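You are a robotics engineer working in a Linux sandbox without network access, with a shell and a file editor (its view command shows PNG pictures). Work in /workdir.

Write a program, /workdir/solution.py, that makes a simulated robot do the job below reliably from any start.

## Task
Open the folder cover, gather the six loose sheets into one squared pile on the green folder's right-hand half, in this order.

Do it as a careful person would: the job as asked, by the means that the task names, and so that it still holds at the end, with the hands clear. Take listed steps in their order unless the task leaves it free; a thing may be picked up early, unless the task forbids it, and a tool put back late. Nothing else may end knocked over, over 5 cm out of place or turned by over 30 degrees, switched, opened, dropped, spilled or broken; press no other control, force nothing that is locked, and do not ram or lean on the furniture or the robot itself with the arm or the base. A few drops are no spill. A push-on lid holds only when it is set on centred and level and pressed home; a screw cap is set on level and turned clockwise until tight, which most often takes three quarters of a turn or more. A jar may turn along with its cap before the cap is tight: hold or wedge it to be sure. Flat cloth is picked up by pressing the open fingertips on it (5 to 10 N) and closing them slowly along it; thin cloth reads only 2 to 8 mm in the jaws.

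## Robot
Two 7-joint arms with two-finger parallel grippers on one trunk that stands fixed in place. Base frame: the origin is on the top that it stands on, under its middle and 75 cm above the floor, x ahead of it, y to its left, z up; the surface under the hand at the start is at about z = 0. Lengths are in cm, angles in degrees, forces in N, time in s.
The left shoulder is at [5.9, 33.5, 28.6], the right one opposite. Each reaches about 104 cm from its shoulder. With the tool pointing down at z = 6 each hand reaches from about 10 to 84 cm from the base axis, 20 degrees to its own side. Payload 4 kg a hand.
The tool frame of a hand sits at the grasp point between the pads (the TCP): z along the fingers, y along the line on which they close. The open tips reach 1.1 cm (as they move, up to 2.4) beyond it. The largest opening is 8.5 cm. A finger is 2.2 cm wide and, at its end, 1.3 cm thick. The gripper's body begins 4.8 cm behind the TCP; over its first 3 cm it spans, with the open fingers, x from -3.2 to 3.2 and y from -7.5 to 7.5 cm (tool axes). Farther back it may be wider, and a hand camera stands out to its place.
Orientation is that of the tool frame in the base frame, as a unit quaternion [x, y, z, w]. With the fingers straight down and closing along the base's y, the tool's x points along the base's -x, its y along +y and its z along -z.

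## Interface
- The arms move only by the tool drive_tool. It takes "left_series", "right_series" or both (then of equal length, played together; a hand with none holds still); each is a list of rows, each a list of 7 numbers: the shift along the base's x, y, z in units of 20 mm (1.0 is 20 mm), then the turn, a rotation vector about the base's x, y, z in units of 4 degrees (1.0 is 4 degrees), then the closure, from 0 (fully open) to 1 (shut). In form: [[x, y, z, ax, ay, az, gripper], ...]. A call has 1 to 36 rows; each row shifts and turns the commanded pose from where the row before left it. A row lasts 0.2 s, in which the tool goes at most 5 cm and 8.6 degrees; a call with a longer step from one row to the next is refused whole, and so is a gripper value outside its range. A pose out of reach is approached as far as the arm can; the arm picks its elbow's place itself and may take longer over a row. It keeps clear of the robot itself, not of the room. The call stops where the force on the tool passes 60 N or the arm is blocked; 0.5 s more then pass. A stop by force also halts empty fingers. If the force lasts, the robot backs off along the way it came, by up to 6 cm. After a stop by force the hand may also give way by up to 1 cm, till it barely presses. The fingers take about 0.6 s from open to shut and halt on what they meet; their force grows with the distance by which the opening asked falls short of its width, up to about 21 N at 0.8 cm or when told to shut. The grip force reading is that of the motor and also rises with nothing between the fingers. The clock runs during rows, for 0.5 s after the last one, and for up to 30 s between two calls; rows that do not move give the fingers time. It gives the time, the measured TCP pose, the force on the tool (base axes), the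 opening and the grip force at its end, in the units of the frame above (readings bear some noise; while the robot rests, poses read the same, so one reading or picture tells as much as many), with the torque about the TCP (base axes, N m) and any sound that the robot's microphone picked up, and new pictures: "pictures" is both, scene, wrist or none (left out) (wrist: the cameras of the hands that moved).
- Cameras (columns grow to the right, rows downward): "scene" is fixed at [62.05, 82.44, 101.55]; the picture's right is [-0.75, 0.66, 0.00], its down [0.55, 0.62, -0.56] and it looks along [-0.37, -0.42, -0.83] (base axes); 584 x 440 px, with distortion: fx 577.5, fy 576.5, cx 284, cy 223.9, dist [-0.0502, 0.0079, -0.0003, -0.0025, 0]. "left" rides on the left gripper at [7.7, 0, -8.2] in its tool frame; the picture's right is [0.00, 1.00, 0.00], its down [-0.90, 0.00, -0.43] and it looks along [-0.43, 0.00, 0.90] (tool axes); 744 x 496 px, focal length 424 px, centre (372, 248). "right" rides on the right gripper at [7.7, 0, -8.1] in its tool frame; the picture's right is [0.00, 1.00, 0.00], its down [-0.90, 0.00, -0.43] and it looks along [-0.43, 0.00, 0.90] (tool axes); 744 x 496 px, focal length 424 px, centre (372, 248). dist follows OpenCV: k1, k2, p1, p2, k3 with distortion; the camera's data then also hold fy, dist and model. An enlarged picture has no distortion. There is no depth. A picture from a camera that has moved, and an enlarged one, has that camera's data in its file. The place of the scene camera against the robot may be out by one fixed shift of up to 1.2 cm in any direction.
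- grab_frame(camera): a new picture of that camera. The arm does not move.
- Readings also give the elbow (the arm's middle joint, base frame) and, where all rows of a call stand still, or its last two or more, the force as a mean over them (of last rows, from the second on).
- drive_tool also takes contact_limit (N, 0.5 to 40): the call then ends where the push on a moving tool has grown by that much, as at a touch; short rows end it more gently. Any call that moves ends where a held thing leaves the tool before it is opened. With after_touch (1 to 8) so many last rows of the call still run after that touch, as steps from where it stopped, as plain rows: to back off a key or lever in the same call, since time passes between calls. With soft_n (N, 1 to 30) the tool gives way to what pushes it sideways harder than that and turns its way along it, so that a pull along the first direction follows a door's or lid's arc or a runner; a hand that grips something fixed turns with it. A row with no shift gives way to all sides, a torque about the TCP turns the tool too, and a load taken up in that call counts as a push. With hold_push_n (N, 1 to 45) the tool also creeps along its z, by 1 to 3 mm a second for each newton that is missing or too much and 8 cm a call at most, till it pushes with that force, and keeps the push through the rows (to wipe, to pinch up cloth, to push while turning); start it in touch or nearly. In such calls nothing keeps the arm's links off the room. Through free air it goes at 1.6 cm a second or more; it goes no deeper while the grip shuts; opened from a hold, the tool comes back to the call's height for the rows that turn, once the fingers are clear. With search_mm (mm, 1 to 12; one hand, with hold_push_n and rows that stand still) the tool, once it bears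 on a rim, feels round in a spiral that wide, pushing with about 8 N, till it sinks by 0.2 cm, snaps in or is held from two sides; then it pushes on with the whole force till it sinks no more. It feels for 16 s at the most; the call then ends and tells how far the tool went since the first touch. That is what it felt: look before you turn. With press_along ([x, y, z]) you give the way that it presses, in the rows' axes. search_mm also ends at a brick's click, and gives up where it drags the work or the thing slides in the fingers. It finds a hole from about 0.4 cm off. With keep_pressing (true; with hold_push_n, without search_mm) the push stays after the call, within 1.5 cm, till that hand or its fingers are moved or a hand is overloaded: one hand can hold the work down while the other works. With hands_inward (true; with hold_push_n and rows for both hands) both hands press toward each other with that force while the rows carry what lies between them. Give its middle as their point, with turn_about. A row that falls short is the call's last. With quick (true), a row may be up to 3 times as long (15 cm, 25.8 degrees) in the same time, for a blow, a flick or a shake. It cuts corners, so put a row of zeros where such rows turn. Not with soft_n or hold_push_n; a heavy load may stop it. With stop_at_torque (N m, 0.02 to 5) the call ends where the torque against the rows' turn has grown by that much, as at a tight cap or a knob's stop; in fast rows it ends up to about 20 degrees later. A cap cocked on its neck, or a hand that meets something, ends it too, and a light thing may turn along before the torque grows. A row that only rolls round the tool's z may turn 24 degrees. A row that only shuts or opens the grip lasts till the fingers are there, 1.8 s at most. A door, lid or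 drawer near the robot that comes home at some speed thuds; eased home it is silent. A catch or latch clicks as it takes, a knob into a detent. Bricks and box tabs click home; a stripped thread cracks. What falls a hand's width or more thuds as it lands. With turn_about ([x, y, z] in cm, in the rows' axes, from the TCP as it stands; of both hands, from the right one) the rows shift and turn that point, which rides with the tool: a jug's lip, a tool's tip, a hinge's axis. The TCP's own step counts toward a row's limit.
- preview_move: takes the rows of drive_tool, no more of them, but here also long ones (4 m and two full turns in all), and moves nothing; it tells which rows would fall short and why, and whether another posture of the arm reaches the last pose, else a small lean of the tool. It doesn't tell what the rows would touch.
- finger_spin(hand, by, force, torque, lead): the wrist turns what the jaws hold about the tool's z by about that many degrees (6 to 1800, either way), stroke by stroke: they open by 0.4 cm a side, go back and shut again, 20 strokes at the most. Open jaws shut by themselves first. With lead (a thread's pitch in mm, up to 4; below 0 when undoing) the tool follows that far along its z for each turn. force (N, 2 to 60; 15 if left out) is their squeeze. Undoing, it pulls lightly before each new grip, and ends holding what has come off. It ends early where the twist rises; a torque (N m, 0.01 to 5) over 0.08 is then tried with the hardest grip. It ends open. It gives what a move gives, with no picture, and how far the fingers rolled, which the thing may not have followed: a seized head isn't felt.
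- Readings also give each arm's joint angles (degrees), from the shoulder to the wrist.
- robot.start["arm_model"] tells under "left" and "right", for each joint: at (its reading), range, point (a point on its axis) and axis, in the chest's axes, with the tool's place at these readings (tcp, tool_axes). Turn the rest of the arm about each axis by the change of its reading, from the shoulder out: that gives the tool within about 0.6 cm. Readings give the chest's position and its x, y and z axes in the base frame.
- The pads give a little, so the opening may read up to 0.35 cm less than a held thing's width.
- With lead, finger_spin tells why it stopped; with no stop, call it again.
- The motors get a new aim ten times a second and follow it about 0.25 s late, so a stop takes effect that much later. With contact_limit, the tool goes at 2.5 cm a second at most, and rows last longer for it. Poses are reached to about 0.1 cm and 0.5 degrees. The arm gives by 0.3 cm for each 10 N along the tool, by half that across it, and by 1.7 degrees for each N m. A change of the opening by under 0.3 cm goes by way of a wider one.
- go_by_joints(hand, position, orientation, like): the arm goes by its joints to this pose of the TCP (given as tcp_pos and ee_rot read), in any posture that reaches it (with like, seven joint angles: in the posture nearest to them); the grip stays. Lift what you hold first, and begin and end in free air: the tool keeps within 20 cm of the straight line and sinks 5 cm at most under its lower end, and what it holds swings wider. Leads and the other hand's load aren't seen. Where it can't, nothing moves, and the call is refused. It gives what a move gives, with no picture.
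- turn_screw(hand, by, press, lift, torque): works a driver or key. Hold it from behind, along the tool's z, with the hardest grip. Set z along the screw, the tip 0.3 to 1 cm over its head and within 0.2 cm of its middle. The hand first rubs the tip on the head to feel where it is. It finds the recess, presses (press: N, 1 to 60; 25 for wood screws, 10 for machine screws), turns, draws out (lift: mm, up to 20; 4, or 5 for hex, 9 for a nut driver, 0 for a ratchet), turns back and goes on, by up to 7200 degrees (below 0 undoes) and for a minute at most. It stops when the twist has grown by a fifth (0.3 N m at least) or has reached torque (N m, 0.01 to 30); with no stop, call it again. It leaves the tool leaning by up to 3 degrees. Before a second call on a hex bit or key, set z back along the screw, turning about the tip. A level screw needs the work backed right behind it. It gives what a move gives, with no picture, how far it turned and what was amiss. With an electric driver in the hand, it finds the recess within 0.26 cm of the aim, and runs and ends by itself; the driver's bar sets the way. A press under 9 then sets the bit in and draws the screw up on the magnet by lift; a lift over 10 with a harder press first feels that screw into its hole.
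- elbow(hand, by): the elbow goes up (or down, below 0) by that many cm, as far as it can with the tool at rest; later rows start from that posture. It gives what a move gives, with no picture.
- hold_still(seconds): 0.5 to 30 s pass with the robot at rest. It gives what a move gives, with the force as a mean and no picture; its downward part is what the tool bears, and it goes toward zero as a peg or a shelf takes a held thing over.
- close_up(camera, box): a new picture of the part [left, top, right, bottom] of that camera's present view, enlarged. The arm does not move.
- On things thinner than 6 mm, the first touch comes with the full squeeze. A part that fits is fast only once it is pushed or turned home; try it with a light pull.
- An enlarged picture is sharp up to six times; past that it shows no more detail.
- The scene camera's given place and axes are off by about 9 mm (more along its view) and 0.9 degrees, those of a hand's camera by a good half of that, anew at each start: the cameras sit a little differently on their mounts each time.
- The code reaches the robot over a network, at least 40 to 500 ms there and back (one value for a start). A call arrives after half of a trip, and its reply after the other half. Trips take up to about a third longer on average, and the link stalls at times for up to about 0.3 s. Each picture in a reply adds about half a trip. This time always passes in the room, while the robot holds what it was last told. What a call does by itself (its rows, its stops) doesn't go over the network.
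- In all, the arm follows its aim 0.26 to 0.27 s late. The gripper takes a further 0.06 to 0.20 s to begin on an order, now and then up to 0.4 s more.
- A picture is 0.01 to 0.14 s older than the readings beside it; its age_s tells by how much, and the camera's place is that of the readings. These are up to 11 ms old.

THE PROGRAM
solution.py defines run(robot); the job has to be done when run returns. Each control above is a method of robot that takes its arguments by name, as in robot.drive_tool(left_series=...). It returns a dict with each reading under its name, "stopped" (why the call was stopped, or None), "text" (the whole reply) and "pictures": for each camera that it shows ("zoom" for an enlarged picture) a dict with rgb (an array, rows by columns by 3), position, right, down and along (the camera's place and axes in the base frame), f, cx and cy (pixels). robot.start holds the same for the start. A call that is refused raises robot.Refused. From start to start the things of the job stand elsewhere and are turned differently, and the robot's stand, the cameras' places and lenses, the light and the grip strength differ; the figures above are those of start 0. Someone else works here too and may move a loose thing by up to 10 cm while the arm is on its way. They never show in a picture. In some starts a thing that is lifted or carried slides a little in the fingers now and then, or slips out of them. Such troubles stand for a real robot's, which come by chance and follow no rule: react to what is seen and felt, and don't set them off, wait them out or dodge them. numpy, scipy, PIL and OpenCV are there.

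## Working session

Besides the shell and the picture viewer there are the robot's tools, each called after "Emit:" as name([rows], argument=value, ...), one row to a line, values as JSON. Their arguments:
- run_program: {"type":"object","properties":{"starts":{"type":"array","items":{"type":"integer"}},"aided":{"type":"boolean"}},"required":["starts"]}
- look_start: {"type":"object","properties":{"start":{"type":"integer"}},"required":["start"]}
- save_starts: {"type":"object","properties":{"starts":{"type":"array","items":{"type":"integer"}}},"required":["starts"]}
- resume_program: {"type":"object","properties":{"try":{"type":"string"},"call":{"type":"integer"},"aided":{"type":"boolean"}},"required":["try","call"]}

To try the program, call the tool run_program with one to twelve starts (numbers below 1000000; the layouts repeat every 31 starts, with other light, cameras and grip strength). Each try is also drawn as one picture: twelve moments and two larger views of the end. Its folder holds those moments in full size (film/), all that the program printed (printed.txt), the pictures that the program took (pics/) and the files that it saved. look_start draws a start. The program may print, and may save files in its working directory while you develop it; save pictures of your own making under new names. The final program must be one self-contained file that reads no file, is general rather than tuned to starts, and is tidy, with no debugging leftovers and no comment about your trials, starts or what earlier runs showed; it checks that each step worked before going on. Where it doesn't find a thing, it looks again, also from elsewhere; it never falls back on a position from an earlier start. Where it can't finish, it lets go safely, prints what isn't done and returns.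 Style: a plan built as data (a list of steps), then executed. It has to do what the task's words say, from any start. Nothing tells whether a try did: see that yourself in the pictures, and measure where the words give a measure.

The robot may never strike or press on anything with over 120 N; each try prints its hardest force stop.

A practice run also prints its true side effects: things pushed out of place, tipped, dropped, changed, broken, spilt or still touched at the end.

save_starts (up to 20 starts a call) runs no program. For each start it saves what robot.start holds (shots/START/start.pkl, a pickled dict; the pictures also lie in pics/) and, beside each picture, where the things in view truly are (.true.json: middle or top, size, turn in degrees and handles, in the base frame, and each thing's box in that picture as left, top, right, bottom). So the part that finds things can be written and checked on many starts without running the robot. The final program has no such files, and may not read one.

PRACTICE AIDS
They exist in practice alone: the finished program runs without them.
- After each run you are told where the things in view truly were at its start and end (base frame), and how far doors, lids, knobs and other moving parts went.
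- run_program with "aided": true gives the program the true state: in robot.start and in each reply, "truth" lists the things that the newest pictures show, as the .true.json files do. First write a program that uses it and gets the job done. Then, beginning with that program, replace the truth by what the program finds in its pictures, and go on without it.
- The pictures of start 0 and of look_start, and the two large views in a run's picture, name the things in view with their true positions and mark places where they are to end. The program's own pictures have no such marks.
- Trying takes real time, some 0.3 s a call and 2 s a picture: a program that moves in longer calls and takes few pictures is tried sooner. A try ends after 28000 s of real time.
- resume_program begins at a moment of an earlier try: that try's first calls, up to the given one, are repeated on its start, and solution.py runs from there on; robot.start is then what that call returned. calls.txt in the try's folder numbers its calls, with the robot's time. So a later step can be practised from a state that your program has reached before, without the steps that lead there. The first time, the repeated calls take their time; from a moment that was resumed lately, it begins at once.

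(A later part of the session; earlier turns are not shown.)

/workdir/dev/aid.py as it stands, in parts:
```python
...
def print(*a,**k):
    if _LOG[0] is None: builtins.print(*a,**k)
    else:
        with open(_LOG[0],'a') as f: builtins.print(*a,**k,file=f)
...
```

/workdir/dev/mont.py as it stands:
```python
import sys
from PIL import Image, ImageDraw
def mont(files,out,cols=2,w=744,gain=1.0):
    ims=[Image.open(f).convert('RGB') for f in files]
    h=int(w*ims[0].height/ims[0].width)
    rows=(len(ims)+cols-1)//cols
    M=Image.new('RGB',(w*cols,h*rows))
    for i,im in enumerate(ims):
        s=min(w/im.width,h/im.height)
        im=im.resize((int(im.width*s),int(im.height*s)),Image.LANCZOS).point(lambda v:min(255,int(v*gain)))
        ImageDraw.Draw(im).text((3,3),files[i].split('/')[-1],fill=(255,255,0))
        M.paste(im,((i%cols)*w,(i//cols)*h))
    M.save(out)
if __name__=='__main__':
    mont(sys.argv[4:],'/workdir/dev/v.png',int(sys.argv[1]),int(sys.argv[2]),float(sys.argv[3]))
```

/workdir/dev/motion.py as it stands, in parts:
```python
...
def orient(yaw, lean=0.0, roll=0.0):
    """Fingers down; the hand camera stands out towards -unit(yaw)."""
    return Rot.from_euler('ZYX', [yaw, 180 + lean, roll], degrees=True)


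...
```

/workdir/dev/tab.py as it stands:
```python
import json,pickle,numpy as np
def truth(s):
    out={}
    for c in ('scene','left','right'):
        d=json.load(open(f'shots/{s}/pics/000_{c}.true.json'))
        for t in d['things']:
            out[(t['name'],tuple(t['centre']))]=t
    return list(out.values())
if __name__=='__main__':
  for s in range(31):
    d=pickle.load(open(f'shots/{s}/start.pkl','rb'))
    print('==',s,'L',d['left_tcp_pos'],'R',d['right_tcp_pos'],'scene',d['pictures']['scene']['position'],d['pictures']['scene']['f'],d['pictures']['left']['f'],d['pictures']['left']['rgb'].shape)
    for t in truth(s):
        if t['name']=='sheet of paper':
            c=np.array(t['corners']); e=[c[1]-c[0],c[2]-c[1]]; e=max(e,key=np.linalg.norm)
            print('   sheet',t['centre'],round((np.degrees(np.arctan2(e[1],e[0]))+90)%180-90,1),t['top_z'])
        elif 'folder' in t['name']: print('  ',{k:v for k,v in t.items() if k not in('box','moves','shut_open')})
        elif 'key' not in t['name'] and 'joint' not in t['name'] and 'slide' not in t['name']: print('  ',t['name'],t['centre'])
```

```bash
cd /workdir; for k in 0 1 2 3; do echo == $k; sed -n '/^free/,$p' dev/log$k.txt | cut -c1-260; done
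```

```text
== 0
free t159 (38.25 3.30 a-1.5 z0.1) (38.15 3.25 a1.0 z0.1) (38.35 3.35 a-0.2 z0.2) (38.25 3.40 a0.0 z0.2) (38.30 3.40 a-0.4 z0.3) (38.30 3.40 a-0.4 z0.3)
pressed t171 F [32.5, 41.7] -83.0 (1.03 -38.81 a-8.5 z0.0-0.1) (0.93 -38.83 a-6.1 z0.0-0.1) (1.19 -38.73 a-7.4 z0.1-0.2) (1.09 -38.72 a-7.0 z0.1-0.2) (1.09 -38.72 a-7.4 z0.2-0.3) (1.09 -38.72 a-7.4 z0.2-0.3)
near t175 F [32.5, 41.7] -83.0 (-0.06 -24.52 a-1.9 z0.0-1.8) (-0.18 -24.61 a0.6 z0.0-1.9) (0.02 -24.46 a-0.6 z0.1-2.0) (-0.03 -24.48 a-0.4 z0.1-2.0) (-0.08 -24.45 a-0.6 z0.2-2.0) (-0.06 -24.45 a-0.6 z0.2-2.1)
    [ 0.4 -1.3  4. ] [-0.7 -1.1  4.8]
lifted t177 F [32.5, 41.7] -83.0 (0.04 -24.49 a-1.4 z0.0-0.1) (-0.08 -24.47 a1.1 z0.0-0.1) (0.13 -24.40 a-0.0 z0.1-0.2) (0.07 -24.42 a0.1 z0.1-0.2) (0.03 -24.39 a-0.0 z0.2-0.3) (0.11 -24.32 a0.1 z0.2-0.3)
holding [34.36 59.36  1.14] [-0.8 -1.5  9.9]
fence t197 F [32.5, 41.7] -83.0 (-0.14 -22.50 a0.1 z0.0-2.0) (0.13 -22.51 a0.1 z0.0-2.1) (0.23 -22.52 a0.1 z0.1-2.1) (0.21 -22.47 a-0.1 z0.1-2.1) (0.23 -22.37 a-0.3 z0.2-2.2) (0.33 -22.31 a-0.6 z0.2-2.2)
    [ 0.7 -2.6  4.2]
fence t200 F [32.5, 41.7] -83.0 (-0.35 -20.89 a-0.5 z0.0-5.4) (-0.07 -20.90 a-0.6 z0.0-5.4) (0.01 -20.88 a-0.7 z0.1-5.5) (0.01 -20.40 a-2.7 z0.1-5.5) (0.05 -20.28 a-3.2 z0.2-5.5) (0.22 -20.18 a-3.7 z0.2-5.6)
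    [-0.7 -1.6  3.8]
fence t203 F [32.5, 41.7] -83.0 (-0.29 -18.96 a-0.2 z0.0-6.3) (-0.01 -18.94 a-0.4 z0.1-6.3) (0.14 -16.69 a-0.6 z0.1-6.3) (0.14 -16.67 a-0.5 z0.2-6.4) (0.18 -16.57 a-1.1 z0.4-6.4) (0.35 -16.42 a-1.8 z0.5-6.5)
    [ 0.1 -2.1  3.4]
fenced t205 F [32.5, 41.7] -83.0 (0.08 -23.16 a1.2 z0.0-0.1) (0.45 -23.58 a0.5 z0.0-0.1) (0.01 -21.26 a1.1 z0.1-0.5) (-0.65 -18.63 a4.6 z0.1-0.3) (-0.56 -15.85 a1.5 z0.1-0.4) (-0.42 -15.56 a1.5 z0.2-0.5)
end t208 F [32.5, 41.7] -83.0 (0.08 -23.11 a1.2 z0.0-0.1) (0.45 -23.58 a0.5 z0.0-0.1) (0.01 -21.23 a1.0 z0.1-0.4) (-0.65 -18.63 a4.6 z0.1-0.3) (-0.56 -15.85 a1.5 z0.1-0.4) (-0.42 -15.56 a1.5 z0.2-0.4)
== 1
free t146 (38.48 6.23 a-3.4 z0.1) (38.65 6.30 a2.7 z0.1) (38.70 5.75 a-0.2 z0.2) (38.70 5.75 a-0.2 z0.2) (38.70 5.75 a-0.2 z0.3) (38.70 5.70 a-0.4 z0.3)
pressed t159 F [32.6, 41.7] -83.0 (1.51 -35.93 a-10.4 z0.0-0.1) (1.69 -35.87 a-4.3 z0.0-0.1) (1.67 -36.43 a-7.2 z0.1-0.2) (1.67 -36.43 a-7.2 z0.1-0.2) (1.67 -36.43 a-7.2 z0.2-0.3) (1.72 -36.48 a-7.4 z0.2-0.3)
near t162 F [32.6, 41.7] -83.0 (10.39 -25.76 a5.6 z0.0-0.1) (10.56 -25.63 a11.5 z0.0-0.1) (10.74 -26.20 a8.6 z0.1-0.2) (10.74 -26.18 a8.7 z0.1-0.3) (10.71 -26.20 a8.7 z0.1-0.3) (10.99 -26.16 a8.5 z0.2-1.9)
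    [ -5.6 -17.8   4.7] [-0.6 -0.9  3.1]
arched t165 F [32.6, 41.7] -83.0 (10.49 -25.14 a8.3 z0.0-0.1) (10.63 -25.01 a14.4 z0.0-0.1) (10.82 -25.56 a11.4 z0.1-0.2) (10.82 -25.51 a11.6 z0.1-0.2) (10.82 -25.56 a11.4 z0.1-0.3) (11.26 -25.44 a11.1 z0.1-1.9)
    [ -4.  -18.1   5.2] [0.5 0.7 3.9]
corner t168 F [31.9, 45.1] -80.0 (9.61 -23.22 a5.4 z0.0-0.9) (9.74 -23.09 a11.4 z0.0-1.0) (9.94 -23.69 a8.3 z0.0-1.7) (9.91 -23.68 a8.5 z0.1-1.8) (9.91 -23.68 a8.3 z0.1-1.8) (10.28 -23.47 a7.5 z0.2-1.9)
    [  0.1 -26.8   4.1] [-0.5 -1.5  4.1]
aligned t171 F [28.4, 48.4] -85.0 (3.18 -21.84 a4.8 z0.0-0.1) (3.37 -21.73 a10.8 z0.0-0.1) (3.50 -22.29 a7.8 z0.1-0.2) (3.47 -22.29 a8.1 z0.1-0.2) (3.47 -22.29 a7.9 z0.1-0.3) (3.78 -21.94 a6.7 z0.2-2.1)
    [ 1.  -1.5  4.3] [0.8 1.2 2.7]
flat t173 F [28.4, 48.4] -85.0 (3.53 -22.74 a0.0 z0.0-0.7) (3.69 -22.61 a5.9 z0.0-0.8) (3.77 -23.19 a3.0 z0.1-0.8) (3.74 -23.19 a3.3 z0.1-0.9) (3.77 -23.17 a3.0 z0.1-0.9) (4.07 -22.94 a2.0 z0.2-1.1)
    [0.2 1.9 4.9] [0.5 0.  4.1]
on t176 F [28.4, 48.4] -85.0 (3.42 -18.82 a0.0 z0.0-0.1) (3.61 -18.74 a6.1 z0.0-0.2) (3.71 -19.30 a3.1 z0.1-0.3) (3.66 -19.27 a3.2 z0.1-0.4) (3.66 -19.29 a3.1 z0.1-0.5) (3.96 -19.02 a2.0 z0.2-1.1)
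    [ 1.  -0.1  3.3] [ 0.7 -0.4  3.9]
on t178 F [28.3, 48.8] -85.0 (3.41 -15.28 a0.1 z0.0-0.3) (3.55 -15.12 a6.1 z0.0-0.4) (3.65 -15.70 a3.2 z0.1-0.5) (3.62 -15.73 a3.3 z0.1-0.6) (3.65 -15.68 a3.1 z0.1-0.6) (3.88 -15.55 a1.8 z0.2-2.8)
    [ 0.8 -0.5  3.6] [-0.5 -1.4  5.5]
lifted t179 F [28.3, 48.8] -85.0 (3.38 -15.28 a0.1 z0.0-0.1) (3.57 -15.12 a6.1 z0.0-0.1) (3.65 -15.70 a3.2 z0.1-0.2) (3.62 -15.73 a3.3 z0.1-0.2) (3.65 -15.70 a3.2 z0.2-0.3) (3.89 -15.45 a2.2 z0.2-0.8)
holding [34.3  59.08  1.22] [-1.  -1.8  6.9]
pdrag t199 F [28.3, 48.8] -85.0 (3.39 -14.00 a0.8 z0.0-0.1) (3.58 -13.84 a7.0 z0.0-0.1) (3.68 -14.43 a3.9 z0.1-0.2) (3.66 -14.37 a4.1 z0.1-0.2) (3.66 -14.40 a4.0 z0.1-0.3) (3.90 -13.34 a2.1 z0.2-0.8)
    [-0.2 -1.   4. ]
pdrag t201 F [28.3, 48.8] -85.0 (3.45 -13.33 a1.5 z0.0-0.0) (3.62 -13.17 a7.6 z0.0-0.1) (3.72 -13.73 a4.7 z0.1-0.2) (3.72 -13.73 a4.7 z0.1-0.2) (3.72 -13.73 a4.7 z0.1-0.3) (3.98 -11.34 a2.1 z0.2-0.8)
    [ 0.1 -1.5  3.5]
pdrag t204 F [28.3, 48.8] -85.0 (3.44 -12.87 a1.7 z0.0-0.0) (3.58 -12.74 a7.7 z0.0-0.1) (3.71 -13.30 a4.8 z0.1-0.2) (3.68 -13.30 a5.0 z0.1-0.2) (3.71 -13.27 a4.9 z0.1-0.3) (3.92 -9.35 a2.3 z0.2-0.8)
    [ 0.3 -2.5  3.4]
SHORT ['right hand out of reach, approached as far as the arm can: row 7 (row 7: joint 4 at its end (1 is at the shoulder); short by 0.4 cm and 0.0 degrees)'] {'right': array([  33.2,   35.3,    1.3, -262.9,   -0.2,    0. ,    0. ])}
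pdrag t206 F [28.3, 48.8] -85.0 (3.53 -12.71 a2.2 z0.0-0.0) (3.67 -12.57 a8.2 z0.0-0.1) (3.79 -13.16 a5.4 z0.1-0.2) (3.77 -13.13 a5.5 z0.1-0.2) (3.77 -13.13 a5.3 z0.1-0.3) (3.96 -7.77 a2.0 z0.2-0.8)
    [ 1.8 -0.4  3.1]
SHORT ['right hand out of reach, approached as far as the arm can: row 2 (row 2: joint 4 at its end (1 is at the shoulder); short by 2.2 cm and 0.0 degrees)'] {'right': array([  32.8,   35.1,    5.6, -262.9,   -0.3,    0. ,    0. ])}
dragged t209 F [28.3, 48.8] -85.0 (3.53 -12.73 a2.3 z0.0-0.1) (3.72 -12.60 a8.3 z0.0-0.1) (3.79 -13.16 a5.4 z0.1-0.2) (3.77 -13.15 a5.6 z0.1-0.2) (3.77 -13.15 a5.4 z0.1-0.3) (3.89 -7.72 a2.1 z0.2-0.8)
SHORT ['right hand out of reach, approached as far as the arm can: row 2 (row 2: joint 4 at its end (1 is at the shoulder); short by 2.4 cm and 0.0 degrees)'] {'left': array([ 34.2,  58.9,   8.7, -82.9,   0.1,  -0.3,   0. ]), 'right': array([  32.9,   34.9,   
end t211 F [28.3, 48.8] -85.0 (3.53 -12.73 a2.3 z0.0-0.1) (3.69 -12.59 a8.4 z0.0-0.1) (3.79 -13.16 a5.4 z0.1-0.2) (3.77 -13.15 a5.6 z0.1-0.2) (3.77 -13.15 a5.4 z0.1-0.3) (3.84 -7.71 a2.2 z0.2-0.8)
== 2
free t133 (38.30 6.50 a0.0 z0.1) (39.80 6.55 a0.2 z0.1) (39.55 6.50 a0.0 z0.2) (39.65 6.50 a0.0 z0.2) (39.65 6.50 a0.0 z0.3) (39.85 6.53 a0.1 z0.3)
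pressed t145 F [32.5, 41.7] -83.0 (1.52 -35.65 a-7.0 z0.0-0.1) (2.96 -35.83 a-7.0 z0.0-0.1) (2.71 -35.80 a-7.0 z0.1-0.2) (2.91 -35.82 a-7.0 z0.1-0.2) (2.86 -35.82 a-7.0 z0.1-0.3) (3.10 -35.85 a-7.0 z0.2-0.3)
near t148 F [32.5, 41.7] -83.0 (9.68 -25.97 a4.5 z0.0-2.8) (11.13 -25.85 a4.5 z0.0-2.9) (10.93 -25.87 a4.3 z0.1-3.0) (11.03 -25.86 a4.4 z0.1-3.0) (11.04 -25.81 a4.2 z0.1-3.1) (11.27 -25.74 a4.3 z0.2-3.2)
    [ -6.1 -12.2   3.8] [-0.4 -1.9  5.3]
arched t151 F [32.5, 41.7] -83.0 (9.85 -25.64 a5.5 z0.0-2.6) (11.32 -25.52 a5.5 z0.0-2.7) (11.07 -25.54 a5.3 z0.1-2.8) (11.23 -25.51 a5.5 z0.1-2.8) (11.20 -25.53 a5.4 z0.1-2.9) (11.45 -25.49 a5.3 z0.2-3.0)
    [ -6.6 -18.8   4.5] [-1.4 -0.1  4.4]
corner t153 F [32.5, 41.7] -83.0 (10.01 -18.99 a7.1 z0.0-1.9) (11.49 -18.82 a7.1 z0.0-2.0) (11.24 -18.81 a7.0 z0.0-2.1) (11.37 -18.83 a7.0 z0.1-2.1) (11.37 -18.80 a6.9 z0.1-2.2) (11.66 -18.71 a6.9 z0.2-2.4)
    [ -1.1 -17.    3.5] [ 0.  -0.8  4.8]
aligned t157 F [32.5, 41.7] -83.0 (-1.47 -15.28 a4.2 z0.0-1.7) (0.00 -15.16 a4.2 z0.1-1.8) (-0.23 -15.19 a4.0 z0.1-1.8) (-0.10 -15.18 a4.1 z0.1-1.9) (-0.13 -15.20 a4.0 z0.2-1.9) (0.11 -15.13 a4.0 z0.2-2.3)
    [ 0.6 -0.9  3.9] [ 0.7 -0.1  3.7]
flat t158 F [32.5, 41.7] -83.0 (-1.34 -15.80 a1.3 z0.0-0.8) (0.13 -15.78 a1.3 z0.1-0.9) (-0.12 -15.78 a1.1 z0.1-1.0) (0.03 -15.80 a1.3 z0.1-1.1) (0.00 -15.77 a1.1 z0.2-1.1) (0.20 -15.79 a1.2 z0.2-1.5)
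    [0.4 0.5 4.3] [ 0.3 -0.4  4.5]
lifted t160 F [32.5, 41.7] -83.0 (-1.36 -15.80 a1.3 z0.0-0.2) (0.08 -15.78 a1.3 z0.1-0.5) (-0.13 -15.80 a1.1 z0.1-0.5) (-0.02 -15.76 a1.3 z0.1-0.6) (-0.02 -15.76 a1.1 z0.1-0.6) (0.08 -15.78 a1.3 z0.2-0.6)
holding [34.18 58.87  1.15] [-2.5  0.9  9.4]
pdrag t179 F [32.5, 41.7] -83.0 (-1.21 -11.92 a1.0 z0.0-0.2) (0.26 -11.87 a1.1 z0.1-0.5) (0.01 -11.84 a0.9 z0.1-0.5) (0.15 -11.88 a1.0 z0.1-0.6) (0.11 -11.85 a0.9 z0.1-0.6) (0.25 -11.92 a1.1 z0.2-0.6)
    [ 0.1 -1.3  3.4]
pdrag t181 F [32.5, 41.7] -83.0 (-1.12 -7.92 a1.1 z0.0-0.3) (0.34 -7.90 a1.1 z0.1-0.5) (0.09 -7.89 a1.0 z0.1-0.5) (0.24 -7.89 a1.1 z0.1-0.6) (0.27 -7.87 a1.0 z0.1-0.6) (0.34 -7.90 a1.1 z0.2-0.6)
    [-1.3 -1.3  5. ]
pdrag t183 F [32.5, 41.7] -83.0 (-1.10 -4.00 a1.1 z0.1-0.3) (0.34 -3.97 a1.1 z0.1-0.7) (0.11 -3.99 a0.9 z0.2-0.6) (0.22 -3.96 a1.1 z0.2-0.7) (0.24 -3.98 a1.0 z0.2-0.8) (0.32 -3.97 a1.1 z0.3-0.8)
    [ 0.2 -1.4  4.8]
SHORT ['right hand out of reach, approached as far as the arm can: row 7 (row 7: joint 4 at its end (1 is at the shoulder); short by 0.1 cm and 0.0 degrees)'] {'right': array([  33. ,   35.1,    1.3, -262.9,    0.1,    0.1,    0. ])}
pdrag t186 F [32.5, 41.7] -83.0 (-0.99 -0.28 a1.1 z0.1-0.2) (0.47 -0.26 a1.1 z0.1-0.2) (0.22 -0.23 a1.1 z0.2-0.3) (0.37 -0.25 a1.1 z0.2-0.3) (0.33 -0.19 a0.9 z0.3-0.4) (0.47 -0.26 a1.1 z0.3-0.4)
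    [-0.1 -0.4  3.6]
SHORT ['right hand out of reach, approached as far as the arm can: row 2 (row 2: joint 4 at its end (1 is at the shoulder); short by 3.2 cm and 0.0 degrees)'] {'right': array([  33.2,   35.1,    4.5, -262.9,   -0.2,   -0.1,    0. ])}
dragged t188 F [32.5, 41.7] -83.0 (-0.99 -0.28 a1.1 z0.1-0.2) (0.48 -0.21 a1.1 z0.1-0.2) (0.23 -0.20 a1.0 z0.2-0.3) (0.37 -0.25 a1.1 z0.2-0.3) (0.33 -0.19 a0.9 z0.3-0.4) (0.47 -0.26 a1.1 z0.3-0.4)
SHORT ['right hand out of reach, approached as far as the arm can: row 2 (row 2: joint 4 at its end (1 is at the shoulder); short by 1.7 cm and 0.0 degrees)'] {'left': array([ 34.2,  58.7,   8.8, -83.1,  -0.1,  -0.4,   0. ]), 'right': array([  32.9,   35. ,   
end t191 F [32.6, 41.7] -83.0 (-1.09 -0.27 a1.1 z0.1-0.2) (0.38 -0.20 a1.1 z0.1-0.2) (0.13 -0.19 a1.0 z0.2-0.3) (0.27 -0.24 a1.1 z0.2-0.3) (0.23 -0.18 a0.9 z0.3-0.4) (0.37 -0.25 a1.1 z0.3-0.4)
== 3
free t140 (36.80 5.58 a-2.2 z0.1) (37.23 5.55 a2.1 z0.1) (37.10 5.77 a0.3 z0.2) (36.90 5.75 a-0.2 z0.2) (36.75 5.80 a0.0 z0.3) (36.75 5.75 a-0.2 z0.3)
pressed t151 F [32.6, 41.5] -83.0 (-0.21 -36.14 a-9.3 z0.0-0.1) (0.21 -36.22 a-5.0 z0.0-0.1) (0.11 -36.03 a-6.8 z0.1-0.2) (-0.04 -36.01 a-7.2 z0.1-0.2) (-0.19 -35.97 a-7.1 z0.2-0.2) (-0.19 -36.00 a-7.2 z0.2-0.3)
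near t154 F [32.6, 41.5] -83.0 (10.80 -26.14 a6.8 z0.0-0.1) (11.21 -26.06 a11.0 z0.0-0.1) (11.06 -25.87 a9.1 z0.1-0.2) (10.87 -25.92 a8.6 z0.1-0.2) (10.77 -25.93 a9.0 z0.2-0.4) (11.05 -25.91 a8.8 z0.2-1.7)
    [ -5.1 -17.1   3.3] [0.1 0.6 3.8]
arched t157 F [32.6, 41.5] -83.0 (10.89 -25.16 a12.1 z0.0-0.1) (11.28 -25.09 a16.4 z0.0-0.1) (11.12 -24.89 a14.5 z0.1-0.2) (10.96 -25.00 a14.0 z0.1-0.3) (10.83 -25.01 a14.4 z0.2-0.3) (10.91 -24.79 a13.6 z0.2-2.0)
    [ -0.7 -10.2   3.4] [0.6 0.5 3.8]
corner t159 F [32.0, 45.0] -79.0 (9.49 -23.62 a5.5 z0.0-1.7) (9.91 -23.57 a9.7 z0.0-1.7) (9.80 -23.37 a7.7 z0.1-1.8) (9.60 -23.46 a7.2 z0.1-1.9) (9.48 -23.44 a7.6 z0.1-1.9) (9.63 -23.32 a6.8 z0.2-2.2)
    [  0.1 -16.4   3.9] [-0.7 -0.1  3.1]
aligned t163 F [29.3, 48.7] -80.0 (0.72 -23.00 a-1.4 z0.0-0.1) (1.12 -22.99 a2.9 z0.0-0.1) (1.00 -22.82 a0.9 z0.1-1.0) (0.82 -22.84 a0.5 z0.1-1.4) (0.67 -22.81 a0.7 z0.2-1.4) (0.99 -22.62 a-0.2 z0.2-2.8)
    [ 1.4 -0.8  3.9] [0.8 0.  1.9]
flat t164 F [29.4, 48.8] -80.0 (0.81 -23.60 a-4.8 z0.0-0.1) (1.21 -23.64 a-0.4 z0.0-0.1) (1.14 -23.46 a-2.3 z0.1-0.2) (0.96 -23.47 a-2.8 z0.1-0.2) (0.82 -23.45 a-2.5 z0.1-0.3) (0.96 -23.32 a-3.2 z0.1-0.6)
    [-0.8  0.4  4.6] [0.6 0.5 3.2]
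lifted t166 F [29.4, 48.8] -80.0 (0.78 -23.64 a-4.6 z0.0-0.1) (1.21 -23.64 a-0.4 z0.0-0.1) (1.12 -23.45 a-2.3 z0.1-0.2) (0.91 -23.49 a-2.7 z0.1-0.2) (0.77 -23.44 a-2.5 z0.1-0.3) (0.96 -23.32 a-3.2 z0.1-0.3)
holding [34.45 58.73  1.05] [-0.8 -1.1  8.1]
fence t184 F [29.4, 48.9] -80.0 (1.05 -19.96 a3.8 z0.0-5.1) (1.68 -19.00 a2.6 z0.1-6.4) (1.71 -19.09 a2.1 z0.1-6.6) (1.58 -19.14 a1.4 z0.1-6.6) (1.47 -19.17 a1.2 z0.2-6.8) (1.58 -19.24 a0.4 z0.2-6.8)
    [-0.6 -0.5  3.6]
fence t186 F [29.4, 48.9] -80.0 (1.71 -14.49 a-3.1 z0.0-0.6) (2.33 -14.30 a-1.4 z0.0-0.6) (2.29 -14.34 a-2.0 z0.1-0.7) (2.18 -14.40 a-2.7 z0.1-0.7) (2.08 -14.38 a-2.7 z0.2-0.7) (2.20 -14.45 a-3.6 z0.2-0.8)
    [ 0.7 -1.3  2.7]
fence t189 F [29.4, 48.9] -80.0 (1.86 -9.47 a-3.0 z0.0-0.6) (2.48 -9.27 a-1.3 z0.0-0.6) (2.47 -9.30 a-2.0 z0.1-0.7) (2.34 -9.35 a-2.6 z0.1-0.7) (2.23 -9.40 a-2.7 z0.1-0.7) (2.34 -9.45 a-3.6 z0.2-0.7)
    [ 0.4 -1.4  3.9]
fenced t190 F [29.4, 48.9] -80.0 (1.86 -9.47 a-3.0 z0.0-0.6) (2.48 -9.27 a-1.3 z0.0-0.6) (2.47 -9.32 a-2.1 z0.1-0.7) (2.33 -9.37 a-2.6 z0.1-0.7) (2.23 -9.40 a-2.7 z0.1-0.7) (2.34 -9.48 a-3.5 z0.2-0.7)
SHORT ['right hand out of reach, approached as far as the arm can: row 7 (row 7: joint 4 at its end (1 is at the shoulder); short by 0.1 cm and 0.0 degrees)'] {'right': array([  33.4,   35.4,    1.3, -262.8,   -0.4,    0.1,    0. ])}
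pdrag t196 F [29.4, 48.9] -80.0 (1.84 -8.42 a-5.7 z0.0-0.6) (2.45 -8.25 a-4.0 z0.0-0.6) (2.47 -8.31 a-4.6 z0.1-0.7) (2.33 -8.38 a-5.4 z0.1-0.7) (2.19 -8.31 a-5.2 z0.1-0.7) (2.18 -8.36 a-5.0 z0.2-0.7)
    [-1.8  0.1  2. ]
SHORT ['right hand out of reach, approached as far as the arm can: row 2 (row 2: joint 4 at its end (1 is at the shoulder); short by 3.3 cm and 0.0 degrees)'] {'right': array([  33.2,   35.3,    4.5, -262.9,   -0.3,    0.2,    0. ])}
dragged t198 F [29.4, 48.9] -80.0 (1.84 -8.42 a-5.7 z0.0-0.6) (2.45 -8.25 a-4.0 z0.0-0.6) (2.47 -8.31 a-4.6 z0.1-0.6) (2.33 -8.36 a-5.3 z0.1-0.7) (2.19 -8.31 a-5.2 z0.1-0.7) (2.19 -8.31 a-4.8 z0.2-0.7)
SHORT ['right hand out of reach, approached as far as the arm can: row 2 (row 2: joint 4 at its end (1 is at the shoulder); short by 2.6 cm and 0.0 degrees)'] {'left': array([ 34.7,  58.9,   9. , -83.2,  -0.3,  -0.4,   0. ]), 'right': array([  33.1,   35. ,   
end t201 F [29.4, 48.9] -80.0 (1.84 -8.42 a-5.7 z0.0-0.6) (2.45 -8.25 a-4.0 z0.0-0.6) (2.45 -8.30 a-4.6 z0.1-0.6) (2.33 -8.38 a-5.4 z0.1-0.7) (2.19 -8.31 a-5.2 z0.2-0.7) (2.20 -8.26 a-5.0 z0.2-0.7)
```

```bash
cd /workdir; cat dev/log4.txt dev/log5.txt | cut -c1-260; sed '/^free/,$d' dev/log2.txt | cut -c1-260
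```

```text
dragged t10 (42.17 13.80 a9.1 z0.1) (45.90 -0.88 a11.9 z0.1) (46.95 -21.25 a-7.0 z0.1) (47.50 -12.12 a2.4 z0.1) (37.30 5.90 a1.9 z0.2) (37.20 -14.73 a2.4 z0.2)
squeezed t20 (41.40 -3.85 a-1.4 z0.1) (44.58 -6.65 a15.0 z0.1) (45.70 -10.35 a-0.2 z0.2) (45.95 -5.15 a11.1 z0.2) (35.70 -3.73 a-1.3 z0.2) (36.25 -10.10 a9.9 z0.3)
dragged t30 cover -0.3 base [33.0, 33.9] 89.0 0 FL [-0.9 -0.2  0.5] FR [0.6 0.2 0. ]
turned r10.5 by60 f5 from 89.0 t51 cover -0.3 base [32.7, 34.0] 111.0 0 FL [ 1.6 -0.4  4.2] FR [-2.6  0.5  5.4]
turned r10.5 by60 f12 from 111.0 t78 cover -0.3 base [32.1, 34.2] 112.0 0 FL [ 5.8 -0.2 11.2] FR [-6.   0.1 12.6]
turned r10.5 by-40 f3 from 112.0 t96 cover -0.3 base [32.6, 34.0] 91.0 0 FL [-2.7  0.6  5.1] FR [ 0.9 -0.2  2.3]
turned r9 by40 f5 from 91.0 t113 cover -0.3 base [32.4, 34.1] 91.0 0 FL [ 2.  -0.2  4.6] FR [-1.4  0.2  5.7]
turned r7.5 by40 f5 from 91.0 t140 cover -0.3 base [32.2, 33.8] 93.0 0 FL [ 2.5 -0.9  5. ] FR [-2.8  0.6  6.2]
start R [37.33  4.67 38.55] yaw 0 elbow [17.36, -19.46, 66.57] az 50 sw -0 [51.7, 24.7, 2.9, 60.3, -1.2, 94.9, 130.8]
turned R [32.94  9.93 35.97] yaw -90 elbow [14.02, -14.81, 65.66] az 66 sw 9 [68.1, 27.6, 19.2, 61.6, -8.7, 92.2, 38.7]
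swung R [32.93  9.93 35.95] yaw -90 elbow [7.13, -7.28, 62.17] az 87 sw 44 [89.2, 36.5, 67.2, 62.7, -33.8, 99.5, 57.0]
row R [37.95  0.25 10.  ] yaw -90 elbow [11.18, -2.89, 57.71] az 80 sw 38 [81.3, 45.8, 57.9, 101.9, -45.1, 59.0, 84.3]
row R [38.2  -5.07  5.18] yaw -270 elbow [9.94, 6.1, 43.29] az 84 sw 71 [86.2, 68.6, 84.5, 111.6, -71.8, 77.4, -67.7]
row R [19.94  8.94  4.91] yaw 0 elbow [3.13, -4.23, 59.13] az 96 sw 24 [97.2, 42.9, 39.0, 108.0, -38.7, 42.8, 143.8]
row R [19.93  8.91  4.95] yaw -180 elbow [-1.66, -1.91, 55.72] az 104 sw 37 [105.5, 48.7, 54.2, 108.1, -51.1, 51.5, -25.8]
row R [32.86 19.98  5.16] yaw -0 elbow [19.1, -2.41, 54.04] az 67 sw 6 [67.5, 52.7, 8.8, 72.5, -8.6, 55.1, 122.9]
row R [26.89 25.97  7.83] yaw 8 elbow [15.93, -0.01, 52.47] az 73 sw 5 [73.9, 54.8, 7.9, 61.9, -7.0, 63.6, 121.7]
row R [33.08 29.84  4.77] yaw -270 elbow [11.92, 6.9, 40.58] az 82 sw 53 [82.5, 72.6, 57.0, 43.4, -53.8, 81.9, -137.1]
row R [37.92 -5.45  4.8 ] yaw -270 elbow [13.95, -1.54, 55.27] az 76 sw 41 [77.8, 49.7, 59.0, 112.2, -55.8, 52.5, -79.1]
row R [38.02 -5.23  4.69] yaw -90 elbow [23.34, -13.82, 62.28] az 48 sw 6 [49.6, 37.2, 12.7, 110.5, -14.0, 33.7, 62.6]
park R [24.81 -0.19 29.87] yaw -90 elbow [8.86, -25.72, 69.81] az 69 sw 2 [72.4, 10.4, 14.9, 96.6, -2.7, 73.3, 33.3]
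dragged t60 (42.67 34.62 a14.3 z0.1) (46.65 23.95 a12.4 z0.1) (47.93 5.23 a-7.1 z0.1) (48.22 15.30 a2.3 z0.1) (37.85 30.90 a4.1 z0.2) (37.90 12.75 a2.5 z0.2)
{'left': array([34.4 , 52.52, 40.42,  0.11,  0.  , -0.  ,  0.  ]), 'right': array([37.57,  1.36, 45.4 ,  0.  ,  0.  , -0.  ,  0.  ])} [-15.8, 3.7, 20.6, 85.0, -1.3, 91.5, -143.7]
dragged t9 (42.55 13.15 a8.7 z0.1) (46.17 -1.60 a11.3 z0.1) (47.00 -21.38 a-7.1 z0.1) (47.60 -12.58 a1.8 z0.1) (37.67 5.28 a1.4 z0.2) (37.30 -15.05 a1.9 z0.2)
squeezed t19 (41.02 2.35 a0.2 z0.1) (44.40 0.70 a16.7 z0.1) (45.80 -2.40 a-0.4 z0.2) (45.65 2.05 a11.5 z0.2) (34.55 2.40 a0.0 z0.3) (35.88 -1.98 a14.1 z0.3)
in t33 cover -0.3 base [32.7, 42.4] -83.0 0 FL [-0.7  3.2  4.5] FR [ 1.2 -5.8  2.8]
up t35 cover 1.4 base [32.7, 42.5] -82.0 0 FL [-1.9  3.   5.2] FR [ 1.5 -6.1 -0.3]
under t39 cover 17.4 base [32.8, 42.5] -82.0 0 FL [0.6 3.2 4.5] FR [ 0.9 -0.1  0.1]
under R [27.82 32.18  9.38] yaw 8 elbow [34.06, -12.99, 52.4] az 35 sw -33 [36.9, 56.2, -39.0, 94.5, 5.7, 1.4, 131.3]
70 t47 cover 68.4 base [32.7, 42.7] -83.0 0 FL [-0.1  0.7  0.3] FR [-0.3 -0.7  0. ]
70 R [26.   46.07 24.29] yaw 8 elbow [25.48, -5.7, 54.15] az 54 sw -27 [55.3, 53.0, -30.8, 58.6, 3.6, 31.8, 119.8]
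away R [30.59 13.89 20.33] yaw 8 elbow [22.24, -14.61, 62.78] az 49 sw -15 [49.6, 36.1, -21.6, 78.3, 13.1, 67.4, 115.7]
178 t59 cover 172.5 base [32.5, 41.7] -83.0 0 FL [-0.4  0.3 -0.1] FR [-0.2  0.4 -0.7]
open t62 cover 180.0 base [32.5, 41.7] -83.0 0 FL [ 0.2 -0.3  0.5] FR [-0.8 -0.3  0.1]
spread 90 t79 (41.80 0.15 a-0.2 z0.4) (45.30 0.10 a10.7 z1.0) (46.75 -0.20 a-0.8 z1.1) (46.55 -0.17 a3.6 z1.4) (34.20 0.05 a-1.0 z1.5) (35.25 -0.38 a1.5 z2.1)
yspread R [ 40.97 -11.81   1.14] yaw -270 elbow [22.42, -6.48, 56.88] az 58 sw 29 [59.2, 47.4, 42.1, 114.2, -51.0, 39.8, -73.9]
centred t88 (39.40 6.05 a0.2 z0.1) (42.90 6.00 a11.3 z0.1) (44.35 5.75 a-0.2 z0.2) (43.65 4.95 a6.6 z0.2) (31.60 5.95 a-1.5 z0.2) (32.65 5.50 a1.2 z0.3)
x R [14.44  6.15  1.07] yaw 0 elbow [19.36, -7.97, 59.46] az 62 sw -15 [63.2, 42.6, -20.7, 115.0, 31.2, 27.8, 73.4]
x t104 (37.45 5.65 a0.6 z0.1) (38.38 5.82 a12.7 z2.5) (39.45 5.55 a1.0 z2.7) (38.88 4.80 a7.5 z2.8) (37.20 6.52 a1.3 z3.4) (38.22 6.08 a4.0 z3.6)
spread 0 t115 (37.90 6.10 a-2.3 z0.7) (38.20 6.50 a0.8 z1.7) (38.10 6.83 a-0.7 z2.4) (38.10 6.05 a-0.2 z2.5) (38.08 7.10 a0.0 z2.9) (38.10 6.67 a-0.1 z3.0)
spread 90 t132 (38.30 6.40 a0.2 z1.0) (39.77 6.42 a0.1 z1.1) (39.55 6.42 a-0.1 z1.1) (39.68 6.42 a0.1 z1.2) (39.65 6.42 a-0.1 z1.2) (39.85 6.42 a0.1 z1.2)
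```

```bash
cd /workdir; cat > dev/kin.py <<'EOF'
import pickle,numpy as np
exec(open('/workdir/dev/motion.py').read())
S0=pickle.load(open('/workdir/shots/0/start.pkl','rb')); M=S0['arm_model']; CH=np.array([0,0,28.55])
def fk(h,q):
    m=M[h]; Rr=Rot.identity(); t=np.zeros(3); P=[];A=[]
    for pt,ax,at,qq in zip(np.array(m['point']),np.array(m['axis']),m['at'],q):
        P.append(Rr.apply(pt)+t+CH); A.append(Rr.apply(ax)); r=Rot.from_rotvec(ax/np.linalg.norm(ax)*np.radians(qq-at))
        t=Rr.apply(pt-r.apply(pt))+t; Rr=Rr*r
    return Rr.apply(m['tcp'])+t+CH,Rr*Rot.from_matrix(np.array(m['tool_axes']).T),np.array(P),np.array(A)
def ik(h,q,p,r,w=np.ones(7),it=3):
    q=np.array(q,float)
    for _ in range(it):
        p0,r0,P,A=fk(h,q); J=np.vstack([np.cross(A,p0-P).T/100,A.T]); e=np.r_[(p-p0)/100,(r*r0.inv()).as_rotvec()]
        q+=np.degrees(w*(J.T@np.linalg.solve(J*w@J.T+1e-5*np.eye(6),e)))
    return q
def path(h,q,a,b,w=np.ones(7)):
    n=int(max(np.linalg.norm((b-a)[:3])/1.5,np.linalg.norm((b-a)[3:6])/4))+1; out=[]
    for c in np.linspace(a,b,n+1)[1:]: q=ik(h,q,c[:3],orient(*c[3:6]),w,2); out.append(q)
    return out
if __name__=='__main__':
    np.set_printoptions(precision=1,suppress=True,linewidth=200)
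    seq=[([37.33,4.67,38.55,0],[51.7,24.7,2.9,60.3,-1.2,94.9,130.8]),([33,10,36,-90],[68.1,27.6,19.2,61.6,-8.7,92.2,38.7]),None,([33,10,36,-90],[89.2,36.5,67.2,62.7,-33.8,99.5,57.0]),
    ([38,0,10,-90],[81.3,45.8,57.9,101.9,-45.1,59.0,84.3]),([38,-5,5,-270],[86.2,68.6,84.5,111.6,-71.8,77.4,-67.7]),([20,9,5,0],[97.2,42.9,39.0,108.0,-38.7,42.8,143.8]),([20,9,5,-180],[105.5,48.7,54.2,108.1,-51.1,51.5,-25.8]),([33,20,5,0],[67.5,52.7,8.8,72.5,-8.6,55.1,122.9]),([27,26,8,8],[73.9,54.8,7.9,61.9,-7.0,63.6,121.7]),([33,30,5,-270],[82.5,72.6,57.0,43.4,-53.8,81.9,-137.1]),([38,-5,5,-270],[77.8,49.7,59.0,112.2,-55.8,52.5,-79.1]),([38,-5,5,-90],[49.6,37.2,12.7,110.5,-14.0,33.7,62.6]),([25,0,30,-90],[72.4,10.4,14.9,96.6,-2.7,73.3,33.3])]
    for s,e in zip(seq,seq[1:]):
        if s and e: print(e[0],path(R,s[1],np.r_[s[0],0,0],np.r_[e[0],0,0])[-1],np.array(e[1]))
EOF
python3 dev/kin.py
```

```text
Traceback (most recent call last):
  File "/workdir/dev/kin.py", line 3, in <module>
    S0=pickle.load(open('/workdir/shots/0/start.pkl','rb')); M=S0['arm_model']; CH=np.array([0,0,28.55])
                                                               ~~^^^^^^^^^^^^^
KeyError: 'arm_model'
```

```bash
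cd /workdir; python3 -c "
import pickle; S=pickle.load(open('shots/0/start.pkl','rb')); print(S.keys()); print(S['text'][:1500])"
```

```text
dict_keys(['stopped', 'text', 'time_s', 'left_tcp_pos', 'left_ee_rot', 'left_contact_force', 'left_ft_torque', 'left_opening', 'left_grasp_force', 'left_joint angles', 'left_elbow', 'right_tcp_pos', 'right_ee_rot', 'right_contact_force', 'right_ft_torque', 'right_opening', 'right_grasp_force', 'right_joint angles', 'right_elbow', 'chest position', 'chest axes', 'pictures'])
time_s: 0.0
left_tcp_pos: [32.9, 43.24, 47.2]
left_ee_rot: [-0.001, 1.0, 0.001, 0.001]
left_contact_force: [-0.7, -0.7, -0.5]
left_ft_torque: [-0.01, -0.01, 0.04]
left_opening: 8.53
left_grasp_force: 0.1
left_joint angles: [-15.7, -2.5, 5.1, 78.7, 0.2, 103.9, -159.2]
left_elbow: [3.96, 33.0, 70.89]
right_tcp_pos: [37.33, 4.67, 38.55]
right_ee_rot: [0.0, 1.0, 0.001, -0.001]
right_contact_force: [0.2, 0.7, -0.5]
right_ft_torque: [-0.01, -0.03, 0.01]
right_opening: 8.52
right_grasp_force: 0.1
right_joint angles: [51.7, 24.7, 2.9, 60.3, -1.2, 94.9, 130.8]
right_elbow: [17.36, -19.46, 66.57]
chest position: [-0.06, 0.03, 28.55]
chest axes: [[1.0, -0.0002, 0.0], [0.0002, 1.0, 0.0], [0.0, 0.0, 1.0]]
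```

```bash
cd /workdir; python3 - <<'EOF'
s=open('dev/kin.py').read()
s=s.replace("S0=pickle.load(open('/workdir/shots/0/start.pkl','rb')); M=S0['arm_model']; CH","""M={R:{'at': [51.72, 24.74, 2.9, 60.34, -1.22, 94.87, 130.78],'point': [[6.0, -33.0, -12.83], [6.42, -33.33, 0.0], [12.38, -26.82, 19.11], [17.35, -19.49, 38.2], [30.44, -3.35, 39.99], [37.32, 4.65, 40.9], [37.32, 4.68, 24.16]], 'axis': [[0.0, 0.0, 1.0], [-0.785, 0.6195, 0.0], [-0.2593, -0.3285, -0.9082], [-0.7556, 0.6547, -0.0211], [-0.651, -0.7542, -0.0863], [-0.757, 0.6534, 0.0001], [-0.0008, -0.0011, 1.0]], 'tcp': [37.33, 4.7, 9.95], 'tool_axes': [[-1.0, 0.0004, -0.0008], [0.0004, 1.0, 0.0011], [0.0008, 0.0011, -1.0]]}}
M[L]=dict(at=M[R]['at'],point=np.array(M[R]['point'])*[1,-1,1],axis=np.array(M[R]['axis'])*[-1,1,-1],tcp=np.array(M[R]['tcp'])*[1,-1,1],tool_axes=np.diag([-1.,1,-1]))
CH""")
open('dev/kin.py','w').write(s)
EOF
python3 dev/kin.py
```

```text
[33, 10, 36, -90] [68.5 27.7 19.9 61.3 -9.1 92.4 38.9] [68.1 27.6 19.2 61.6 -8.7 92.2 38.7]
[38, 0, 10, -90] [ 81.4  45.8  58.5 102.2 -45.4  59.1  84.8] [ 81.3  45.8  57.9 101.9 -45.1  59.   84.3]
[38, -5, 5, -270] [ 86.4  68.2  84.1 111.5 -71.4  77.  -68.1] [ 86.2  68.6  84.5 111.6 -71.8  77.4 -67.7]
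[20, 9, 5, 0] [ 97.4  43.2  39.5 107.4 -39.1  43.8 144. ] [ 97.2  42.9  39.  108.  -38.7  42.8 143.8]
[20, 9, 5, -180] [113.8  61.9  75.2 108.  -66.1  68.9 -14.1] [105.5  48.7  54.2 108.1 -51.1  51.5 -25.8]
[33, 20, 5, 0] [ 67.8  53.1   9.8  71.9  -9.4  55.7 123.5] [ 67.5  52.7   8.8  72.5  -8.6  55.1 122.9]
[27, 26, 8, 8] [ 73.7  54.8   7.7  61.5  -6.9  64.1 121.8] [ 73.9  54.8   7.9  61.9  -7.   63.6 121.7]
[33, 30, 5, -270] [  82.3   72.7   57.2   42.5  -54.    82.5 -137.3] [  82.5   72.6   57.    43.4  -53.8   81.9 -137.1]
[38, -5, 5, -270] [ 78.   49.6  58.4 111.2 -54.6  52.7 -80.9] [ 77.8  49.7  59.  112.2 -55.8  52.5 -79.1]
[38, -5, 5, -90] [ 50.4  37.1  13.6 110.2 -14.5  34.3  62.5] [ 49.6  37.2  12.7 110.5 -14.   33.7  62.6]
[25, 0, 30, -90] [73.2 10.8 16.2 96.1 -3.1 73.6 33.6] [72.4 10.4 14.9 96.6 -2.7 73.3 33.3]
```

```bash
cd /workdir; python3 - <<'EOF'
import sys; sys.path.insert(0,'dev')
from tab import truth
import numpy as np
seen={}
for s in range(31):
    t=truth(s); sh=[x for x in t if x['name']=='sheet of paper']
    off=np.array([5,5]) if s in (1,2,3,4,5,7,8,11,12,14,17,18,20,21,22,23,24,29,30) else np.array([0,0]) if s in (0,25) else np.array([5,-20]) if s in (15,26) else np.array([-5,-20]) if s==28 else np.array([0,-20])
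    for x in t:
        if 'key' in x['name'] and 'board' not in x['name'] and 'monitor' not in x['name']: continue
        if x['name'] in seen or 'sheet' in x['name'] or 'folder' in x['name']: continue
        seen[x['name']]=1
        print(s,x['name'],np.round(np.array(x['centre'])-[*off,0],1),{k:v for k,v in x.items() if k in('size','yaw','foot_top_z')},[np.round(np.array(h)-[*off,0],1).tolist() for h in x.get('handles',[])])
EOF
python3 dev/mont.py 2 640 1.6 runs/020_start120/film/*0[3-9]*.png 2>/dev/null; ls runs/020_start120/film runs/020_start120/pics | head -70 | tr '\n' ' '
```

```text
0 right monitor screen [ 42.  -24.8  25.2] {} [[68.2, -25.4, 26.9], [15.9, -22.3, 25.4]]
0 right monitor dimmer key [ 24.7 -21.9  11.8] {} [[24.7, -21.8, 11.8]]
0 right monitor brighter key [ 22.5 -21.8  11.7] {} [[22.5, -21.7, 11.7]]
0 right monitor power key [ 19.9 -21.7  11.6] {} [[19.9, -21.5, 11.6]]
0 left monitor screen [63.6 65.4 25.3] {} [[61.2, 90.0, 26.4], [64.0, 40.7, 26.4]]
1 right monitor tilt joint [ 41.8 -27.7  26.2] {} []
1 right monitor height slide [ 43.  -29.6  26.2] {} []
1 right monitor [ 43.2 -26.9  17.3] {'size': [23.6, 17.8, 34.5], 'yaw': 177.0, 'foot_top_z': [0.0, 34.5]} []
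1 paper clip [ 45.3 -21.2   1.2] {'size': [2.9, 0.7, 0.1], 'yaw': 177.0, 'foot_top_z': [1.1, 1.2]} []
1 right mouse cord [ 37.  -26.4   1.3] {} []
2 left monitor dimmer key [62.3 47.5 12.5] {} [[62.2, 47.5, 12.5]]
2 left monitor brighter key [62.4 45.3 12.5] {} [[62.3, 45.3, 12.5]]
2 left monitor power key [62.6 42.7 12.5] {} [[62.4, 42.7, 12.5]]
3 right mouse right button [ 49.4 -26.3   3.3] {} [[48.5, -26.6, 3.6]]
6 left monitor tilt joint [66.5 65.6 26.2] {} []
6 left monitor height slide [69.2 66.1 26.3] {} []
7 computer tower [ 74.6 -10.   17. ] {'size': [33.2, 9.2, 34.0], 'yaw': -92.0, 'foot_top_z': [0.0, 34.0]} []
13 left monitor [67.3 66.  17.3] {'size': [23.6, 17.8, 34.5], 'yaw': -87.0, 'foot_top_z': [0.0, 34.5]} []
21 right mouse wheel [ 48.8 -27.9   3. ] {} []
runs/020_start120/film: 00_0s.png 01_20s.png 02_35s.png 03_59s.png 04_88s.png 05_104s.png 06_132s.png 07_134s.png 08_157s.png 09_181s.png 10_186s.png 11_191s.png  runs/020_start120/pics: 000_left.json 000_left.png 000_right.json 000_right.png 000_scene.json 000_scene.png 001_scene.json 001_scene.png 008_scene.json 008_scene.png 014_scene.json 014_scene.png 016_scene.json 016_scene.png 024_scene.json 024_scene.png 026_scene.json 026_scene.png 028_scene.json 028_scene.png 032_scene.json 032_scene.png 039_scene.json 039_scene.png 041_scene.json 041_scene.png 048_scene.json 048_scene.png 051_scene.json 051_scene.png 057_scene.json 057_scene.png 059_scene.json 059_scene.png 066_scene.json 066_scene.png 072_scene.json 072_scene.png 074_scene.json 074_scene.png 081_scene.json 081_scene.png 083_scene.json 083_scene.png 084_scene.json 084_scene.png 085_scene.json 085_scene.png 090_scene.json 090_scene.png 092_scene.json 092_scene.png 094_scene.json 094_scene.png 095_left.json 
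```

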